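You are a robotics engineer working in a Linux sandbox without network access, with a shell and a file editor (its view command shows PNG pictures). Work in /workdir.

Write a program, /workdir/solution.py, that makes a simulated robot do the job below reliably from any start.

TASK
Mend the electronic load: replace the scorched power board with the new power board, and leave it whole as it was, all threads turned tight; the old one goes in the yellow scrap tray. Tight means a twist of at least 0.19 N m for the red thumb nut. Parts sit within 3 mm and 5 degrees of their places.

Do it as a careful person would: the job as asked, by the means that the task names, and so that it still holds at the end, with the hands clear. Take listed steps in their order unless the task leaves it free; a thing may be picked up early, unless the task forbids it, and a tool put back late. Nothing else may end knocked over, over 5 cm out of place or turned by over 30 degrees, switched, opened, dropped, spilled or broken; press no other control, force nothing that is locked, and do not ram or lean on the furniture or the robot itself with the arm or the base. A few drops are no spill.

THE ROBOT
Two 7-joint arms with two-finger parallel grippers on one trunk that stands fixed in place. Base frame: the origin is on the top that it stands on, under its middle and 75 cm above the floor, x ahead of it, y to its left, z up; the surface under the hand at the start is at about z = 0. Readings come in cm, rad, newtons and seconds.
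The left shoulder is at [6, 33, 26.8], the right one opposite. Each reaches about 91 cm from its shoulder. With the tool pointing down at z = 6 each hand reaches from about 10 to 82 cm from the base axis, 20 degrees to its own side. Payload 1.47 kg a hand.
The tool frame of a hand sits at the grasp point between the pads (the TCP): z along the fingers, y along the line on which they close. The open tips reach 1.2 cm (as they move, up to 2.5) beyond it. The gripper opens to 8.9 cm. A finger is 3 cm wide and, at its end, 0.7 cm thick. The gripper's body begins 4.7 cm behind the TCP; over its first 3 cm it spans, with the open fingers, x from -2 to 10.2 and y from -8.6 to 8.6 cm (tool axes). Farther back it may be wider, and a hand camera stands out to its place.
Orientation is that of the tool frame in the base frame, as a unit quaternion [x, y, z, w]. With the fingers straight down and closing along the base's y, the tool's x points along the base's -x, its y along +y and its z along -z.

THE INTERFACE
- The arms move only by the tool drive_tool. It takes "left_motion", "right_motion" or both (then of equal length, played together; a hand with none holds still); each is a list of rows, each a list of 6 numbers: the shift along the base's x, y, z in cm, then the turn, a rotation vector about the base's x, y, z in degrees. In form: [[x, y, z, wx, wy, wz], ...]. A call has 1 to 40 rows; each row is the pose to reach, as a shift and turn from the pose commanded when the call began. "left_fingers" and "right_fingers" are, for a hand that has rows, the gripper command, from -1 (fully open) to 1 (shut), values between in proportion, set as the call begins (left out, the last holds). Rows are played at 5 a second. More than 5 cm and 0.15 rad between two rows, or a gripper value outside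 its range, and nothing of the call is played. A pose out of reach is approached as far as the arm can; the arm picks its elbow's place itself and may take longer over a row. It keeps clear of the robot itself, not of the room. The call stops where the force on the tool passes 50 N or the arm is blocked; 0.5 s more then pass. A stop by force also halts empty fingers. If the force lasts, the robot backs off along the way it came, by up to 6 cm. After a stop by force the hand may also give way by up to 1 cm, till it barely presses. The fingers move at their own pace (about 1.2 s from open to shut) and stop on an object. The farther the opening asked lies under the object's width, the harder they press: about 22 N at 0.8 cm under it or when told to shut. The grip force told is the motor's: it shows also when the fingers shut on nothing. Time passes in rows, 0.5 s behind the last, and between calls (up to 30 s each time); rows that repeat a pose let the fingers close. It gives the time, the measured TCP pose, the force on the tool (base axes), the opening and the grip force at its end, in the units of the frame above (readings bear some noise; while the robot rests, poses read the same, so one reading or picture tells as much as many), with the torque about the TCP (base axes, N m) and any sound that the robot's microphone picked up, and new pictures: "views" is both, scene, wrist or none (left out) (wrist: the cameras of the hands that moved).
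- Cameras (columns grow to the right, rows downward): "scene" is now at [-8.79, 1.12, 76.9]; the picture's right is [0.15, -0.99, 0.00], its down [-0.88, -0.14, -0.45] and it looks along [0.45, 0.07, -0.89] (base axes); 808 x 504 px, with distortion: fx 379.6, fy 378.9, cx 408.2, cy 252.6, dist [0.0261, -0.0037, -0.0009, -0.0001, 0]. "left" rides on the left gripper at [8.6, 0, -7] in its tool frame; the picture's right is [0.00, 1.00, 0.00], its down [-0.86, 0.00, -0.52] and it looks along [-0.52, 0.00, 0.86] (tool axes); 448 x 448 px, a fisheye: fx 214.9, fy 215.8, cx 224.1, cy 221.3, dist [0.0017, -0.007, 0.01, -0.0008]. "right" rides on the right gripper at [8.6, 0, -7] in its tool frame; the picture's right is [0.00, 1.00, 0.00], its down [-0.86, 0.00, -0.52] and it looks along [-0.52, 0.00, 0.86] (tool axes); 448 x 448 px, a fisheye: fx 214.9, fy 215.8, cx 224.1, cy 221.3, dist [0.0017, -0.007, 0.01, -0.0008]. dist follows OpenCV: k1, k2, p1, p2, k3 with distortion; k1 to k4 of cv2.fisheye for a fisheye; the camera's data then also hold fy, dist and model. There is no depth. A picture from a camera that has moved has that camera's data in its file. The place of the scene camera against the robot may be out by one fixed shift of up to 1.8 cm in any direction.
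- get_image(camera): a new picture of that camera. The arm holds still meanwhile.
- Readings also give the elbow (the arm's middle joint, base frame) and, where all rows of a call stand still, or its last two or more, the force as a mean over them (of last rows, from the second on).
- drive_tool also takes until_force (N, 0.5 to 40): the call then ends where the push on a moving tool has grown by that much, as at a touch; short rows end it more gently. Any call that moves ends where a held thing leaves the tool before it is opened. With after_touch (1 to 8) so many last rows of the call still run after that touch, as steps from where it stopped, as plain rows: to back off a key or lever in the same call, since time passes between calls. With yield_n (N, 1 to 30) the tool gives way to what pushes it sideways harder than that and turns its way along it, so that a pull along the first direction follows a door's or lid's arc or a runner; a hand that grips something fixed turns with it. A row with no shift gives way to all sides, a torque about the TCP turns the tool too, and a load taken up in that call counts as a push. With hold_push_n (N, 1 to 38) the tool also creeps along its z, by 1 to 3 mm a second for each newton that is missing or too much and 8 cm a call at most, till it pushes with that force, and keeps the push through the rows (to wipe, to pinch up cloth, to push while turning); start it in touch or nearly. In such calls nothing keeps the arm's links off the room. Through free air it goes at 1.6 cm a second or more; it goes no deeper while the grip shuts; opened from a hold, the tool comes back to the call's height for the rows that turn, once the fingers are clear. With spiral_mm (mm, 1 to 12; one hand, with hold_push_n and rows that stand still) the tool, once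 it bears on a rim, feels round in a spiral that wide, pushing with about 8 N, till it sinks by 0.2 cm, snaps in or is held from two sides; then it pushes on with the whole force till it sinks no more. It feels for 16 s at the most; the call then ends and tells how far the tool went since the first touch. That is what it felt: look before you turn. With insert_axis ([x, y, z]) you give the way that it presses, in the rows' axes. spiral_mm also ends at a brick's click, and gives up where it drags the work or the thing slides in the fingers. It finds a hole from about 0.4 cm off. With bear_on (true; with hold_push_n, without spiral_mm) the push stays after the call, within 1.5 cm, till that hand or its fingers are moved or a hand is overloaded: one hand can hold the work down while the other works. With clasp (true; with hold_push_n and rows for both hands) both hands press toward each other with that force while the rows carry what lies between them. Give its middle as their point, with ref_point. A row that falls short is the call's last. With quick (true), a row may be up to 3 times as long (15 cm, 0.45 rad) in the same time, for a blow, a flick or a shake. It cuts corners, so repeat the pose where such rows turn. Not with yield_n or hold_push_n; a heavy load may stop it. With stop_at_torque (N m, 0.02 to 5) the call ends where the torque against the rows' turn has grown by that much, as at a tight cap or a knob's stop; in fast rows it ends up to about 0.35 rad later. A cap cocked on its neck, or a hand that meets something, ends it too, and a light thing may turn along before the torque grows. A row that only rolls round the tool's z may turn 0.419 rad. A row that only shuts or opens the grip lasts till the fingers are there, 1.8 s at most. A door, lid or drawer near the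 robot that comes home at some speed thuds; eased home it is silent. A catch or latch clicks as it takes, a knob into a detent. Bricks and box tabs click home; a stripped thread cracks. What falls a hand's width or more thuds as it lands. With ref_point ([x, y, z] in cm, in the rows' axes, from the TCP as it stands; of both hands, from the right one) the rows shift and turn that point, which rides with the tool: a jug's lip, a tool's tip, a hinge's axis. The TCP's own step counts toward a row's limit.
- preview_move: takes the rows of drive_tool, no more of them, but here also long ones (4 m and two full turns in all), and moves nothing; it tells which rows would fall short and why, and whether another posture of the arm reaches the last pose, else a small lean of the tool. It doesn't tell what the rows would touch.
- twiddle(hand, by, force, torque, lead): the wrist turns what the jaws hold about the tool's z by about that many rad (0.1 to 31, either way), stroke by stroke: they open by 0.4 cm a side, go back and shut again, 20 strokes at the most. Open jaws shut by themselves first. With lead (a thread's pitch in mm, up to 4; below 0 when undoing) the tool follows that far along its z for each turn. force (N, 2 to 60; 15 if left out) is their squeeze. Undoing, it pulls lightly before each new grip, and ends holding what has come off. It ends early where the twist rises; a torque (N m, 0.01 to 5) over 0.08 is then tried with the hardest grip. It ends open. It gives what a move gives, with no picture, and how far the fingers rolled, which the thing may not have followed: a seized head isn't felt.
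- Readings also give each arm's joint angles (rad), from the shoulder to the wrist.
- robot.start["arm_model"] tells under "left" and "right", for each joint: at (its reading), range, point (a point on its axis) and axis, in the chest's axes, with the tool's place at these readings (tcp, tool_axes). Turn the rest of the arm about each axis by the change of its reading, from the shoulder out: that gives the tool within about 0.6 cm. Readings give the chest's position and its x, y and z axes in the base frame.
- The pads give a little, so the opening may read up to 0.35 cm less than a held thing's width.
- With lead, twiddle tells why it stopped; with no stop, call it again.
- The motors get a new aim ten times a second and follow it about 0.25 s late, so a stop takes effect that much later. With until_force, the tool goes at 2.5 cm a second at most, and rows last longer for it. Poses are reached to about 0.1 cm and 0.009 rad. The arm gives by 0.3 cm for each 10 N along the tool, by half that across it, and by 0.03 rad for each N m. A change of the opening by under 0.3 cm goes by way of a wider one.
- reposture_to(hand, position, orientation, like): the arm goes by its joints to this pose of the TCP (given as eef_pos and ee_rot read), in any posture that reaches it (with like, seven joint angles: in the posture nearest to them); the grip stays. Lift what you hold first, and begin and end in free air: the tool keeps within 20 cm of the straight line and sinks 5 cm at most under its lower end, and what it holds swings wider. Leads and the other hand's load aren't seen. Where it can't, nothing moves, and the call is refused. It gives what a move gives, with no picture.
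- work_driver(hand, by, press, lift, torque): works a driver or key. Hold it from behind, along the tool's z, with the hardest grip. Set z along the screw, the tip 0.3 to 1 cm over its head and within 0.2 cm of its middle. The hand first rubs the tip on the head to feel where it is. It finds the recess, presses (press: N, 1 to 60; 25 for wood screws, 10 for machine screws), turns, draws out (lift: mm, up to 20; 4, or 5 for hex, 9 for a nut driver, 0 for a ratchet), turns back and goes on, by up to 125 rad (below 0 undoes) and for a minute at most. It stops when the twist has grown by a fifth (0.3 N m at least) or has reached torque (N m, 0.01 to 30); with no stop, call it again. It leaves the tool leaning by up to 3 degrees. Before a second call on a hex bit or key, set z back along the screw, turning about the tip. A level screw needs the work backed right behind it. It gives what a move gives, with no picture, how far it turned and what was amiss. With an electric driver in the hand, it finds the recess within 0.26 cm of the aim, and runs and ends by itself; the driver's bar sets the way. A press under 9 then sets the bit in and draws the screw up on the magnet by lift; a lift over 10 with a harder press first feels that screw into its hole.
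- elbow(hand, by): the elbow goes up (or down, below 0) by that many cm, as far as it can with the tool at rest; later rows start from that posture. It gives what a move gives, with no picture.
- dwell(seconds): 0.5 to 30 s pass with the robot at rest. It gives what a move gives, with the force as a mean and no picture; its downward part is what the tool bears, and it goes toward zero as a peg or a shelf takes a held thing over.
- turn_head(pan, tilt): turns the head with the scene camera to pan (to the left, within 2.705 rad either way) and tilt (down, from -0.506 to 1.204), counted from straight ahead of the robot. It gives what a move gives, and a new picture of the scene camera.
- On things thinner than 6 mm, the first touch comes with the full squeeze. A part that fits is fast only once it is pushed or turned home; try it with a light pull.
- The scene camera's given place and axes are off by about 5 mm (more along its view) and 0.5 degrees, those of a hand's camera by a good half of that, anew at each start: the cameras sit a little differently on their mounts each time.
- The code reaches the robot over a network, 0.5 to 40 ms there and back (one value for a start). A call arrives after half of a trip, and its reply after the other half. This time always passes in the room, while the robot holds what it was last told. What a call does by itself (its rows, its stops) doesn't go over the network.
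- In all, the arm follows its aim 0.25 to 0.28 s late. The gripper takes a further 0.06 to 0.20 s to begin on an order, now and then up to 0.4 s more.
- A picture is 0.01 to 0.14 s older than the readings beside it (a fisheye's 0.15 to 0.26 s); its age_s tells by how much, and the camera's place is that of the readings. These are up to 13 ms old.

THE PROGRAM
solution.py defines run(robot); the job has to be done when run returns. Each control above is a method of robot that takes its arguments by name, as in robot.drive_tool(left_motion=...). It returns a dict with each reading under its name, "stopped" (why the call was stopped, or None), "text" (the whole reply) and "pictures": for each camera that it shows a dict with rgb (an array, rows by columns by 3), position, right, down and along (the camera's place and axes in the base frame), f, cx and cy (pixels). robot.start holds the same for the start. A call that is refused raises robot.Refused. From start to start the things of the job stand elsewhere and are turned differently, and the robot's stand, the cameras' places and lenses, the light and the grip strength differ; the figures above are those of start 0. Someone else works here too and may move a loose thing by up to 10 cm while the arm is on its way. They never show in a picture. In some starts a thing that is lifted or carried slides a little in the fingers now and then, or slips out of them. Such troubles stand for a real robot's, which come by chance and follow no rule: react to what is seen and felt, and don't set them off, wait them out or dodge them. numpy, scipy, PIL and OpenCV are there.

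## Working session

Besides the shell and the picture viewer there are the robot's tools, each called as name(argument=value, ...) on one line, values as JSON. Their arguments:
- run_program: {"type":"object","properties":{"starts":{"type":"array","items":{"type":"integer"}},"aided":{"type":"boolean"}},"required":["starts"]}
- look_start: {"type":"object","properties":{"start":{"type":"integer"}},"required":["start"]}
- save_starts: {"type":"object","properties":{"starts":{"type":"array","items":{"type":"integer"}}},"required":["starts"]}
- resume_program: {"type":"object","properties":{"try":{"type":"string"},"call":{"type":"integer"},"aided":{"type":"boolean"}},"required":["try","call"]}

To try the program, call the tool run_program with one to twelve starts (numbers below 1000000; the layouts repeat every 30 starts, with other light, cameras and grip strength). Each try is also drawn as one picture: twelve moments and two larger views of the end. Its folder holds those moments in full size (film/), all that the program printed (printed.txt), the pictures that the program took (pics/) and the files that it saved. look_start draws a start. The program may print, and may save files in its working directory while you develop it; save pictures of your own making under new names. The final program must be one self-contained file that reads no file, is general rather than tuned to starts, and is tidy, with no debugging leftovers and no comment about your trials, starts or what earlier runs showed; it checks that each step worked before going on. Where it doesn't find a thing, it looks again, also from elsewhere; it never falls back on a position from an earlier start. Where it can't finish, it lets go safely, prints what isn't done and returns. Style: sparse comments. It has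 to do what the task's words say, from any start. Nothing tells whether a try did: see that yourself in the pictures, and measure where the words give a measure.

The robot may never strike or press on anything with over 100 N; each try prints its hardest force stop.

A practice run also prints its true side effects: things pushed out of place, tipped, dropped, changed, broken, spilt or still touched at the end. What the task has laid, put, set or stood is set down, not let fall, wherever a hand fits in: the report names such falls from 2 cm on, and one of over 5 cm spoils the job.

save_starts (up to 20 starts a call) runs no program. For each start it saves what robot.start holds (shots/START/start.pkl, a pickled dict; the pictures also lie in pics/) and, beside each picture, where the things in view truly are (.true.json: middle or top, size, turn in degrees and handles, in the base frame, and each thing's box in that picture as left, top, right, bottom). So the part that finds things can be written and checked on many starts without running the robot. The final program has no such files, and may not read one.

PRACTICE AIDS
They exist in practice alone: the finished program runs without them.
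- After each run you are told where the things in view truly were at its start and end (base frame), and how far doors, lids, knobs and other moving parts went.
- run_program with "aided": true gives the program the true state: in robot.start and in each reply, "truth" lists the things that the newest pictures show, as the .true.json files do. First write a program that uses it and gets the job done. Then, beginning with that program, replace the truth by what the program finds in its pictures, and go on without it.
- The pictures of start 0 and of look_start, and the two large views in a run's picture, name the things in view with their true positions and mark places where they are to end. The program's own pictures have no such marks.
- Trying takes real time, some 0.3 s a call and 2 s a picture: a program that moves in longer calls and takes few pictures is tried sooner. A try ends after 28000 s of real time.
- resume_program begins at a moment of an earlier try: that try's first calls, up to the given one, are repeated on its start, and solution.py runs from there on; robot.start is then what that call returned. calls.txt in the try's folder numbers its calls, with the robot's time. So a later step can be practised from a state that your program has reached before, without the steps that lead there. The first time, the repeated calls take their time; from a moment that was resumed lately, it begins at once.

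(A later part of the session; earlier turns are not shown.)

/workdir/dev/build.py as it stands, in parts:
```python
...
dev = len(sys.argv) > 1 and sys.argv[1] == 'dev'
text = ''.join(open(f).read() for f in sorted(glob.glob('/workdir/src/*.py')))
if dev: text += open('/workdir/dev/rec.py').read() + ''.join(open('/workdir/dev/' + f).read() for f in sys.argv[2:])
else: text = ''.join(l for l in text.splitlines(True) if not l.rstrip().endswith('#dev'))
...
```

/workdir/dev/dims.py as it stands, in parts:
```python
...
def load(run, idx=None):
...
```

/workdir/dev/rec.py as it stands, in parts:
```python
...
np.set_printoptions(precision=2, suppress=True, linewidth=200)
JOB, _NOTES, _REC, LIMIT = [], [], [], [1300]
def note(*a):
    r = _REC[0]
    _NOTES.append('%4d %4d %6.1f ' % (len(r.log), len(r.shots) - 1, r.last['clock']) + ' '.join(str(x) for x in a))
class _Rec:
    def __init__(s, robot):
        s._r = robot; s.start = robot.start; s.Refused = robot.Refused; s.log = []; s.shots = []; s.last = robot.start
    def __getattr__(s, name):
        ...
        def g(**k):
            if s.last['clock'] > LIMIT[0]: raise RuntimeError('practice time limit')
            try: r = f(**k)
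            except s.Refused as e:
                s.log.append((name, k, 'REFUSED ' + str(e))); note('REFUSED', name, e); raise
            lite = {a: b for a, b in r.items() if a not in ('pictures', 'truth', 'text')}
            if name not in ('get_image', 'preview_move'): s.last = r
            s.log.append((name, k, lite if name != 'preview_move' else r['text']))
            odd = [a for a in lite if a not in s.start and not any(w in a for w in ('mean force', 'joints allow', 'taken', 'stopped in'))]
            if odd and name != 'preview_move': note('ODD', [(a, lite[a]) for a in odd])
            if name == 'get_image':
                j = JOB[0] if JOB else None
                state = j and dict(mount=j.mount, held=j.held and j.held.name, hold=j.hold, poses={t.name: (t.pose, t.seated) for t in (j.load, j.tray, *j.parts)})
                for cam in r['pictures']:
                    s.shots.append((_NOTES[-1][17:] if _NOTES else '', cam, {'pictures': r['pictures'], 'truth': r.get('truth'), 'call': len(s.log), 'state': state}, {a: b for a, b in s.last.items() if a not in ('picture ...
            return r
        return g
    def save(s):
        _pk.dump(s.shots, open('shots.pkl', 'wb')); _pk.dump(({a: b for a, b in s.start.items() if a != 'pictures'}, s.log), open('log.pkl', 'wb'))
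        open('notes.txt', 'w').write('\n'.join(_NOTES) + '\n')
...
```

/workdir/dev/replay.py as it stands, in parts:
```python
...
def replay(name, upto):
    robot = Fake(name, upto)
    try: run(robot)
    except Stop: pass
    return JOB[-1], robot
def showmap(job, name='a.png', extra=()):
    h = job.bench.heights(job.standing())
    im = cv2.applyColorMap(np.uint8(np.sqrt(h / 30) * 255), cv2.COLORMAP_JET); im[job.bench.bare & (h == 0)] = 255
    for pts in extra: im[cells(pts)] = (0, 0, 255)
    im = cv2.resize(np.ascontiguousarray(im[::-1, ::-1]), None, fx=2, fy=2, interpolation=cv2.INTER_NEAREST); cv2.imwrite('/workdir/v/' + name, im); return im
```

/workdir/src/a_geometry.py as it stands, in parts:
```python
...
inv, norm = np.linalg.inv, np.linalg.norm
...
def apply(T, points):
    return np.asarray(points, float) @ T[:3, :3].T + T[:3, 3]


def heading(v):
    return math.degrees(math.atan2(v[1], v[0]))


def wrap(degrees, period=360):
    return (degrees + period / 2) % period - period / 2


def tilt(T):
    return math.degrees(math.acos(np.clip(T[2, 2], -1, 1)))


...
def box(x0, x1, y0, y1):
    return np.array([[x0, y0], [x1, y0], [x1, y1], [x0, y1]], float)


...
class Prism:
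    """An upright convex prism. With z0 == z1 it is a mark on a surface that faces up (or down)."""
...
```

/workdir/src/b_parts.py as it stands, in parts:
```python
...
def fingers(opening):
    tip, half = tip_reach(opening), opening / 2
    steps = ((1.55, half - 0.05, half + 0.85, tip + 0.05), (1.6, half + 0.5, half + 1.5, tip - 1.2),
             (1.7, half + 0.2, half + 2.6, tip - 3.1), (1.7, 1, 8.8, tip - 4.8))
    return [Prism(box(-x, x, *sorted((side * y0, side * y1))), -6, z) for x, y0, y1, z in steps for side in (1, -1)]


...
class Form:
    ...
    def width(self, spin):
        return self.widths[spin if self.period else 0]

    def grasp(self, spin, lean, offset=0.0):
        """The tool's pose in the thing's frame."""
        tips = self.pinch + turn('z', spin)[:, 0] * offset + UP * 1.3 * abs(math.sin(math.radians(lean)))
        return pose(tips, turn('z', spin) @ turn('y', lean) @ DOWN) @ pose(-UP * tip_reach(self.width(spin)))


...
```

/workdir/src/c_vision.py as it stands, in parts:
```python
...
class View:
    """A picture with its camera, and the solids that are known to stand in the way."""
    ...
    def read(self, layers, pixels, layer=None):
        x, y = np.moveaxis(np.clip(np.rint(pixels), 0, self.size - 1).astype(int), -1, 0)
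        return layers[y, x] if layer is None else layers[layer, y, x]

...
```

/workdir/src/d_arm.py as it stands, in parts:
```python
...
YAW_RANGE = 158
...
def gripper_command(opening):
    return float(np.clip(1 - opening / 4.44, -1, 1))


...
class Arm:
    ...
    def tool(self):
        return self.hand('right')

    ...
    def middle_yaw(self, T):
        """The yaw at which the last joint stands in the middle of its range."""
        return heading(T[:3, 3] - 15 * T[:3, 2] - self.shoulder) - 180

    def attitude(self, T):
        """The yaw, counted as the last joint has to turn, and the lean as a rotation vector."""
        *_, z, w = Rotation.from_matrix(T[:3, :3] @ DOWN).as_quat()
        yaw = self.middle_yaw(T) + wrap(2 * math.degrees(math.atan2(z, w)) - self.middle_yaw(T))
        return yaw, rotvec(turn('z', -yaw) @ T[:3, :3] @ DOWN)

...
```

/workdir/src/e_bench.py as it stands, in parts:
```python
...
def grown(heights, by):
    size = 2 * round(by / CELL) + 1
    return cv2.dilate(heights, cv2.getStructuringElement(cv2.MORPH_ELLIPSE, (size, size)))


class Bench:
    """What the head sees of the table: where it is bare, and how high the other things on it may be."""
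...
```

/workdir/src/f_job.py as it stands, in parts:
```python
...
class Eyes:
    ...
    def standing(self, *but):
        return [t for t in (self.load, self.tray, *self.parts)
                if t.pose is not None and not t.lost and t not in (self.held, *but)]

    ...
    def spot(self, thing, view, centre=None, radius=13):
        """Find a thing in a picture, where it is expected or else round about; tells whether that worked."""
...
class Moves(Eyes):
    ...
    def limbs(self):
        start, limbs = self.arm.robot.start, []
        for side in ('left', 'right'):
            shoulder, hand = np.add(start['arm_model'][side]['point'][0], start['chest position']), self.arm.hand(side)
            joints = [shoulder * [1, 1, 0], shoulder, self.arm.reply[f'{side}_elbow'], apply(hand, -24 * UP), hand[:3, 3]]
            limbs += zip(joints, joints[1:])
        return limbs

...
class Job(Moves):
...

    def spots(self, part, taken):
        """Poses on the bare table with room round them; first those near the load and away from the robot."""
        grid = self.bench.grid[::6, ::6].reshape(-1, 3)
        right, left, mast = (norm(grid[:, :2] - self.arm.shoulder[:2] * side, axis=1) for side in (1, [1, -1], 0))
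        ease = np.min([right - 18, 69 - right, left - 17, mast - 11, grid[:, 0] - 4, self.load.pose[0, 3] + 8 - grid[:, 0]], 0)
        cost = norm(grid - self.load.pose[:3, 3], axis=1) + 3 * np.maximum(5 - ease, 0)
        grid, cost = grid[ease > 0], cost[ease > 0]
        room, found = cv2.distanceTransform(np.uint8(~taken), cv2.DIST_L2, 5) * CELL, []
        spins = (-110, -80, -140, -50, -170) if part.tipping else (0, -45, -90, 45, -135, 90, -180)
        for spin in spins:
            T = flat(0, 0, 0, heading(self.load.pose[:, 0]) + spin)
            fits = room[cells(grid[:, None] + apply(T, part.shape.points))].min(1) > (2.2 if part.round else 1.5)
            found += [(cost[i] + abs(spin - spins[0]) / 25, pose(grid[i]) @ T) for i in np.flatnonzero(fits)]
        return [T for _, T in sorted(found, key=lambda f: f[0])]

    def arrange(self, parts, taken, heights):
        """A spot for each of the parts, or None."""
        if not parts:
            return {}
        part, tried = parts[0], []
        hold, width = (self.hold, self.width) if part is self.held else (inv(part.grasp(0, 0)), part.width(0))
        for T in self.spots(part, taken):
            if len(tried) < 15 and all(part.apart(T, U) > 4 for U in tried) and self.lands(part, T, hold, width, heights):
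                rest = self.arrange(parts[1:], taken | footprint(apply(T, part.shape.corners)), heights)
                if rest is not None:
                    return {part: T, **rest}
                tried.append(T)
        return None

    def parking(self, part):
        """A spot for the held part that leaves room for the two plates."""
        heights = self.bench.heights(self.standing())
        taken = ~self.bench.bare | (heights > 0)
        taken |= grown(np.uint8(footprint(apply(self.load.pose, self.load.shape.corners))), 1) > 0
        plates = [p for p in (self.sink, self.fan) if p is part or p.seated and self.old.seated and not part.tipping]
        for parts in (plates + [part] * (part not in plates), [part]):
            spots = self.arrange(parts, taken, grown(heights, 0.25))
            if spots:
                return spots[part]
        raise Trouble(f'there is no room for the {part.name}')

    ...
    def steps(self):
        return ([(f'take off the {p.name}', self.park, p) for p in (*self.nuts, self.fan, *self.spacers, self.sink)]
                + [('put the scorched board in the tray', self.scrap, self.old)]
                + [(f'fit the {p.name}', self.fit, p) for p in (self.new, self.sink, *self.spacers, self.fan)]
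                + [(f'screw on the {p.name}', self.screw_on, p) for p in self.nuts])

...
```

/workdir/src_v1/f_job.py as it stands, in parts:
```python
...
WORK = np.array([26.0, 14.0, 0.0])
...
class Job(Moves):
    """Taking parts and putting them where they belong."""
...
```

View /workdir/v/a.png

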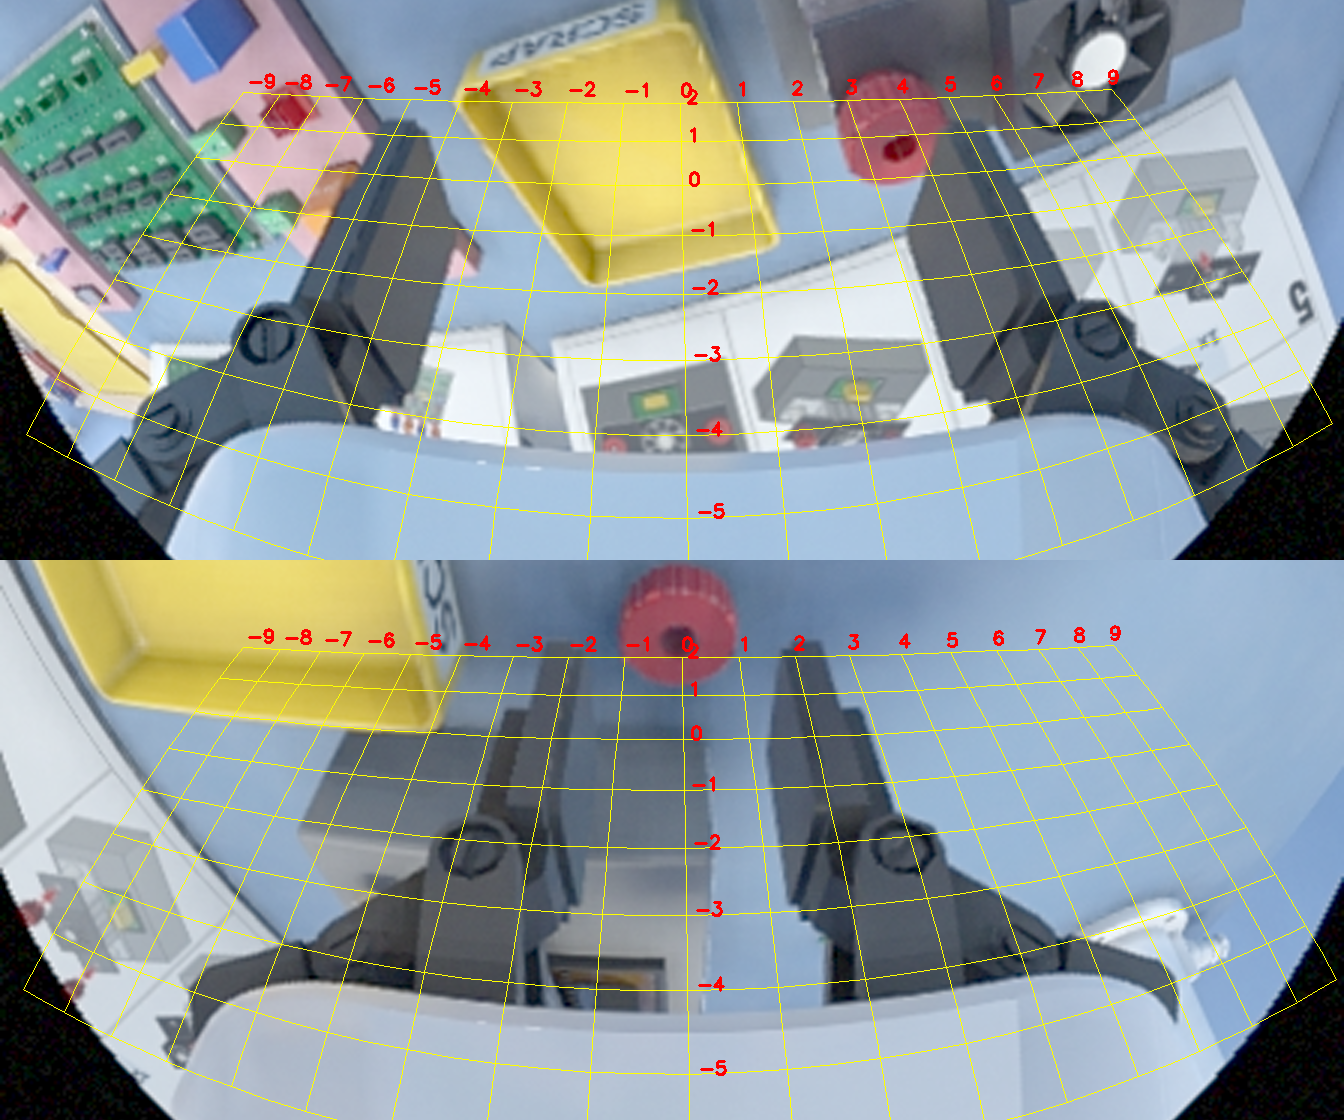

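```bash
cd /workdir && python3 - <<'E'
s=open('src/b_parts.py').read()
a=s.index("    steps = ((1.55"); b=s.index("    return [Prism(box(-x, x")
s=s[:a]+"""    steps = ((1.55, half - 0.05, half + 0.85, tip + 0.05), (1.6, half + 0.5, half + 1.5, tip - 1.5),
             (1.7, half + 0.2, half + 2.5, tip - 3.6), (1.7, 1, half + 3.9, tip - 5), (1.7, 1, 7.6 + half / 4, tip - 6.2))
"""+s[b:]
s=s.replace("side * y1))), -6, z)","side * y1))), -7, z)")
open('src/b_parts.py','w').write(s)
s=open('dev/rec.py').read()
s=s.replace("""            try: r = f(**k)
""","""            try: r = s.maybe_drop(f, k) if name == 'drive_tool' else f(**k)
""").replace("(t.pose, t.seated) for","(t.pose, t.seated, t.forms.index(t.form), t.lost) for").replace("""                for cam in r['pictures']:""","""                if r.get('truth') and j and j.bench: s.compare(j, r['truth'])
                for cam in r['pictures']:""").replace("""    def save(s):""","""    def compare(s, j, truth):
        names = {'nut': 'red thumb nut', 'spacer': 'white spacer', 'fan': 'cooling fan', 'sink': 'heat sink', 'scorched': 'scorched power board', 'new': 'new power board', 'tray': 'yellow scrap tray'}
        out = []
        for t in (j.tray, *j.parts):
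            if t.pose is None: continue
            T = j.arm.tool @ j.hold if t is j.held else t.pose
            m = apply(T, t.shape.middle); n = next(v for a, v in names.items() if a in t.name)
            c = [x for x in truth if x['name'] == n and 'centre' in x]
            if not c: continue
            x = min(c, key=lambda x: norm(x['centre'] - m)); d = x['centre'] - m
            if t.round and norm(d) > 3 and not t.lost: continue
            dy = wrap(x['yaw'] + 90 - heading(T[:, 0]), t.period) if not t.round else 0
            if t is j.held: out.append(('HELD', t.name, d @ j.arm.tool[:3, :3], round(dy), x['tilt'], round(tilt(T))))
            elif t.lost or norm(d) > (0.6 if t in (j.tray, j.new) and not t.seated else 0.2) or abs(dy) > 2.5 or x['tilt'] > 2: out.append(('LOST' if t.lost else 'off', t.name, np.array(x['centre']) if t.lost else d, round(dy), x['tilt']))
        if out: note('TRUE', str(out).replace('array', '').replace("'", '').replace(' ', ''))
    def maybe_drop(s, f, k):
        j = JOB[0]; rows = k.get('right_motion', [])
        if not (DROPS[0] and j.held and j.arm.holding and len(rows) > 6 and 'until_force' not in k and 'stop_at_torque' not in k and (j.arm.tool @ j.hold)[2, 3] > 0.7 and norm(rows[-1][:3]) > 3): return f(**k)
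        if s.rng.random() > DROPS[0] or s.drops >= DROPS[1]: return f(**k)
        s.drops += 1; n = int(s.rng.integers(2, len(rows) - 1))
        f(**{**k, 'right_motion': rows[:n]})
        step = [float(a - b) for a, b in zip(rows[n][:3], rows[n - 1][:3])] + [0, 0, 0]
        f(right_motion=[[a * t for a in step] for t in (0.3, 0.8, 1.3, 1.3)], right_fingers=gripper_command(j.width + 0.7))
        r = dict(f(right_motion=[[0] * 6], right_fingers=1.0)); r['stopped'] = 'the held thing left the tool'
        note('TEST DROP', j.held.name, r['right_eef_pos'])
        return r
    def save(s):""").replace("s.last = robot.start","s.last = robot.start; s.drops = 0; s.rng = np.random.default_rng(int(abs(robot.start['right_eef_pos'][0] * 1000 + robot.start['left_eef_pos'][1] * 100)))").replace("LIMIT = [], [], [], [1300]","LIMIT, DROPS = [], [], [], [1100], [0, 0]")
open('dev/rec.py','w').write(s)
E
cat > dev/x.py <<'E'
exec(open('/workdir/dev/replay.py').read())
ims = []; reach = pickle.load(open('/workdir/runs/012_start0/reach.pkl', 'rb'))
def stub(job):
    def f(T, above=3):
        yaw = job.arm.attitude(T)[0]
        if abs(yaw - job.arm.middle_yaw(T)) > YAW_RANGE: return False
        x, y = T[:2, 3]
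        if math.hypot(x - 6, y + 33) > 70: return False
        return reach.get((int(np.clip(round(yaw / 45) * 45, -180, 0)), max(3, round(x / 3) * 3), round(y / 3) * 3), True)
    return f
for run_ in sorted(glob.glob('/workdir/runs/010*')) + sorted(glob.glob('/workdir/runs/012*')):
    sh = pickle.load(open(run_ + '/shots.pkl', 'rb')); l = sh[0][3]
    start = pickle.load(open('/workdir/shots/0/start.pkl', 'rb'))
    class R: pass
    r = R(); r.start = start; job = Job(r); job.arm.reply = l
    v = View(sh[0][2]['pictures']['scene']); v.hand = []
    for t in (job.load, job.tray, job.new): job.spot(t, v, WORK, 34)
    job.bench = Bench(v, job.standing(), job.limbs()); job.in_reach = stub(job); t0 = time.time(); o = ''
    try:
      for p in (*job.nuts, job.fan, *job.spacers, job.sink):
        p.seated = False; job.held = p; job.hold = inv(p.grasp(0, 0)); job.width = p.width(0); sp = job.parking(p); job.held = None
        p.pose = sp; o += ' %s %d' % (sp[:2, 3].round(), heading(sp[:, 0]))
    except Trouble as e: o += str(e); job.held = None
    print(run_[-8:], o, round(time.time() - t0, 1))
    ims.append(cv2.resize(showmap(job)[280:800, 160:800], None, fx=0.7, fy=0.7))
cv2.imwrite('/workdir/v/a.png', np.vstack([np.hstack(ims[i:i + 4]) for i in (0, 4, 8)]))
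E
timeout 500 python3 dev/x.py
```

```text
_start12  [31.  6.] 0 [25.  8.] 0 [18. 13.] 0 [26.  4.] 0 [31.  1.] 0 [25. 19.] 0 0.8
start137  [20.  6.] 0 [18.  1.] 0 [  8. -11.] 0 [22. -2.] -89 [ 8. 10.] 0 [14. 12.] 0 0.7
start226  [24. 22.] 0 [24. 28.] -89 [18. -0.] -44 [19. 20.] 0 [19. -8.] 0 [12. 12.] 0 0.9
start298  [20.  6.] 0 [18.  1.] 0 [  7. -12.] 0 [22. -2.] -89 [ 8. 14.] 0 [14. 12.] 0 0.6
_start67  [31.  8.] 0 [25.  8.] 0 [ 13. -11.] 0 [20. 20.] 0 [36.  8.] 0 [31. 14.] -90 0.7
0_start8  [28.  6.] 0 [22.  6.] 0 [16. 13.] 0 [28.  1.] 0 [24.  1.] 0 [24. 16.] 0 0.9
2_start0  [31.  7.] 0 [19. 14.] 0 [25.  4.] 0 [31.  2.] 0 [19. 19.] 0 [25. 20.] 0 0.8
start173  [13.  6.] 0 [14. 12.] 0 [  8. -12.] 0 [14. 16.] 0 [13.  1.] -179there is no room for the heat sink 0.9
_start20  [25. 10.] 0 [25.  4.] 0 [ 7. 13.] 0 [20.  2.] -90 [13. 16.] 0 [19. 22.] 0 0.7
_start22  [26.  6.] 0 [20. 19.] 0 [ 8. 12.] 0 [20. 24.] 0 [16. 19.] 0 [22. -2.] -89 0.8
2_start3  [40.  4.] 0 [38. -2.] -89 [19. -0.] 0 [26. 31.] -89 [43. -0.] 0 [12. 12.] 0 0.9
2_start4  [24.  2.] 0 [18.  2.] 0 [16. 13.] 0 [20. -2.] 0 [16. -2.] 0 [24. 13.] 0 0.9
```

View /workdir/v/a.png

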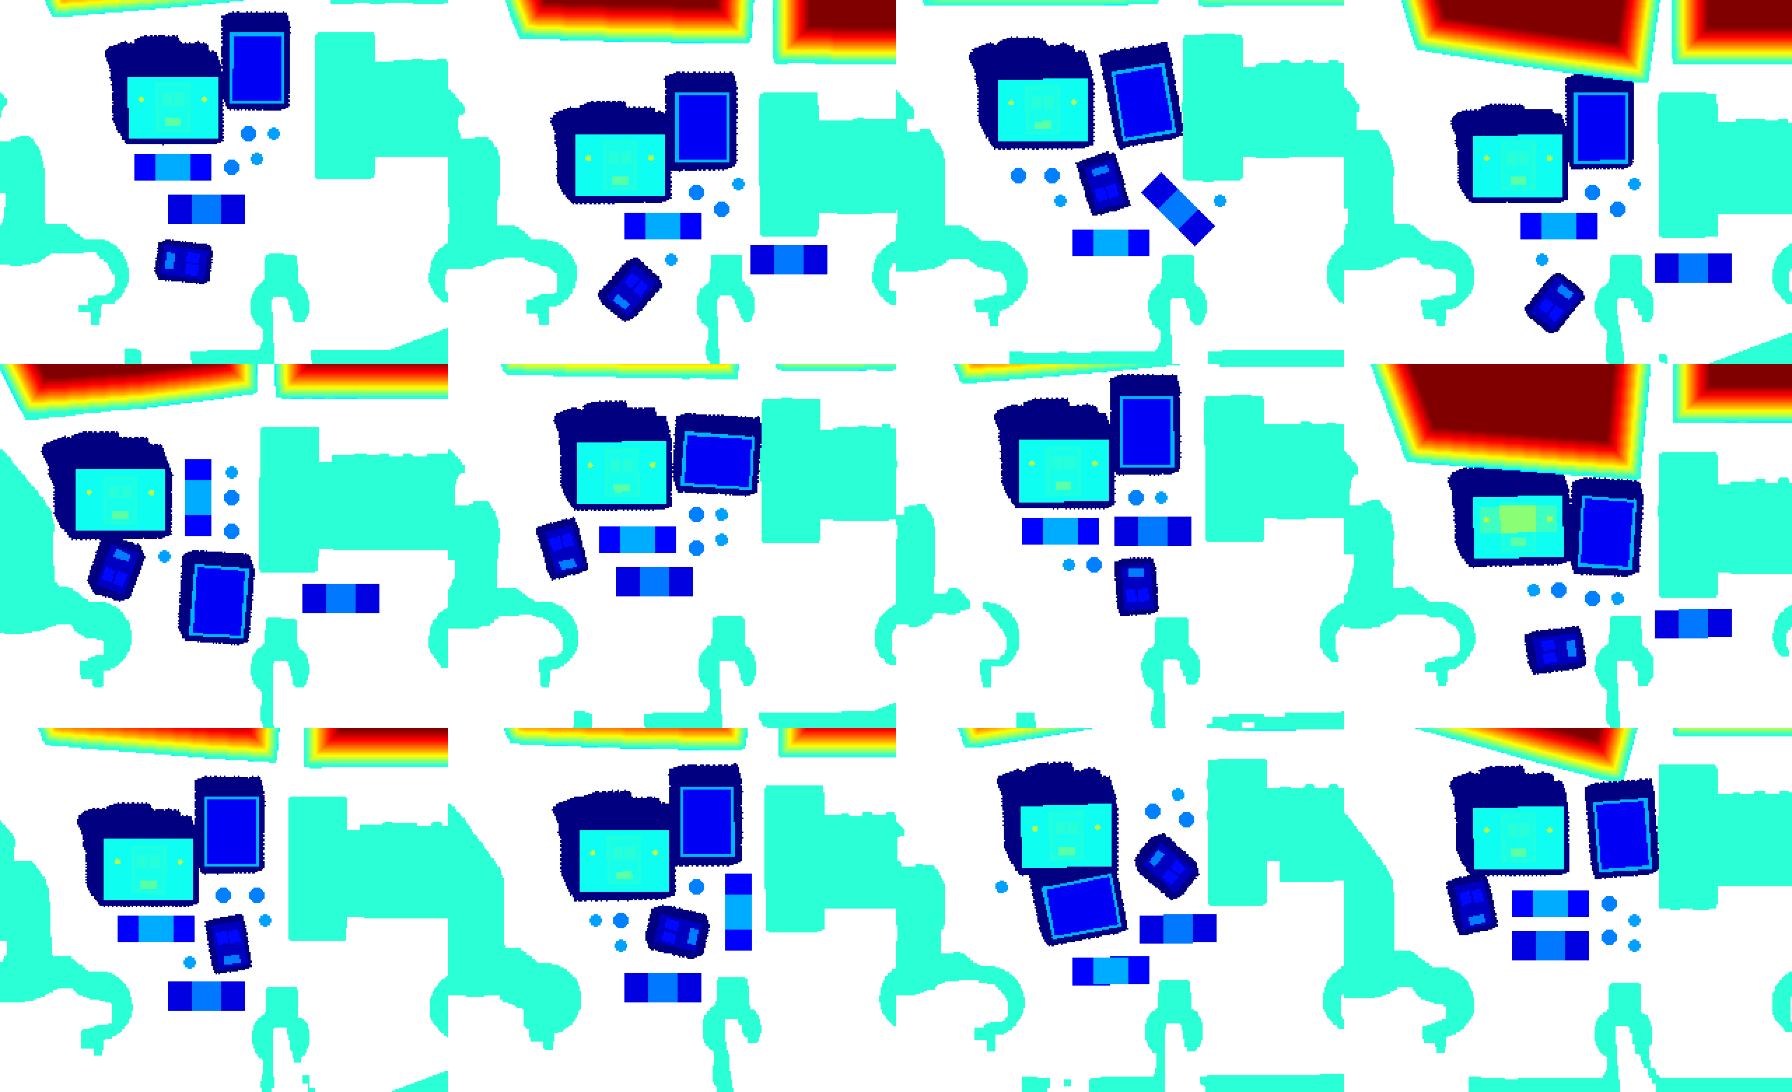

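```bash
cd /workdir && cat > dev/ed.py <<'E'
def sub(f, a, b, n=1):
    s = open(f).read()
    assert s.count(a) >= 1, (f, a[:60])
    assert n != 1 or s.count(a) == 1, (f, a[:60], s.count(a))
    open(f, 'w').write(s.replace(a, b))
def between(f, a, b, new):
    s = open(f).read(); i = s.index(a); j = s.index(b, i) if b else len(s)
    open(f, 'w').write(s[:i] + new + s[j:])
A, B, C, D, E_, F = ['/workdir/src/' + n for n in 'a_geometry.py b_parts.py c_vision.py d_arm.py e_bench.py f_job.py'.split()]
E
python3 - <<'E'
exec(open('/workdir/dev/ed.py').read())
sub(F, "def spots(self, part, taken):", "def spots(self, part, taken, margin):")
sub(F, ".min(1) > (2.2 if part.round else 1.5)", ".min(1) > margin * (1.4 if part.round else 1)")
sub(F, "def arrange(self, parts, taken, heights):", "def arrange(self, parts, taken, heights, margin):")
sub(F, "self.spots(part, taken):", "self.spots(part, taken, margin):")
sub(F, "apply(T, part.shape.corners)), heights)", "apply(T, part.shape.corners)), heights, margin)")
sub(F, """            spots = self.arrange(parts, taken, grown(heights, 0.25))
            if spots:
                return spots[part]
""", """            for margin in (1.5, 0.7):
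                spots = self.arrange(parts, taken, grown(heights, 0.25), margin)
                if spots:
                    return spots[part]
""")
sub(F, "(self.new, self.sink, *self.spacers, self.fan)]", "(self.new, self.sink, *self.spacers[::-1], self.fan)]")
sub(F, "self.screw_on, p) for p in self.nuts])", "self.screw_on, p) for p in self.nuts[::-1]])")
sub(F, "self.bench.grid[::6, ::6]", "self.bench.grid[::4, ::4]")
E
timeout 500 python3 dev/x.py; python3 dev/build.py dev
```

```text
_start12  [31.  6.] 0 [26.  8.] 0 [18. 14.] 0 [27.  3.] 0 [32.  1.] 0 [25. 19.] 0 2.2
start137  [21.  6.] 0 [18.  2.] 0 [  8. -12.] 0 [22. -2.] -89 [16. -2.] -89 [14. 12.] 0 1.2
start226  [25.  6.] 0 [20.  4.] 0 [23. 26.] -179 [19. -1.] 0 [15.  1.] 0 [12. 11.] 0 1.8
start298  [21.  6.] 0 [18.  2.] 0 [  8. -12.] 0 [22. -2.] -89 [16. -2.] -89 [14. 12.] 0 1.2
_start67  [14.  1.] 0 [14. -8.] 0 [31.  8.] -90 [19. 21.] 0 [ 18. -12.] 0 [31. 15.] 89 1.4
0_start8  [28.  6.] 0 [23.  6.] 0 [17. 14.] 0 [28.  1.] 0 [23.  1.] 0 [24. 17.] 0 1.8
2_start0  [31.  7.] 0 [19. 15.] 0 [25.  4.] 0 [32.  2.] 0 [26. 30.] -89 [25. 20.] 0 1.8
start173  [14. -3.] -44 [13.  6.] 0 [  9. -12.] 0 [26. 32.] -134 [15. 13.] 0 [11. 15.] 0 1.8
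_start20  [25. 10.] 0 [25.  5.] 0 [ 7. 13.] 0 [21.  3.] 0 [16.  2.] -45 [19. 22.] 0 1.3
_start22  [26.  5.] 0 [20. 18.] 0 [ 9. 12.] 0 [20. 23.] 0 [15. 17.] 0 [22. -1.] -89 1.4
2_start3  [39.  6.] 90 [39.  0.] 0 [19. -4.] 0 [24.  6.] 0 [26. 30.] -89 [13. 11.] 0 1.7
2_start4  [24.  3.] 0 [19.  3.] 0 [17. 14.] 0 [24. -2.] -44 [19. -2.] 0 [24. 14.] 0 1.7
1654 lines
```

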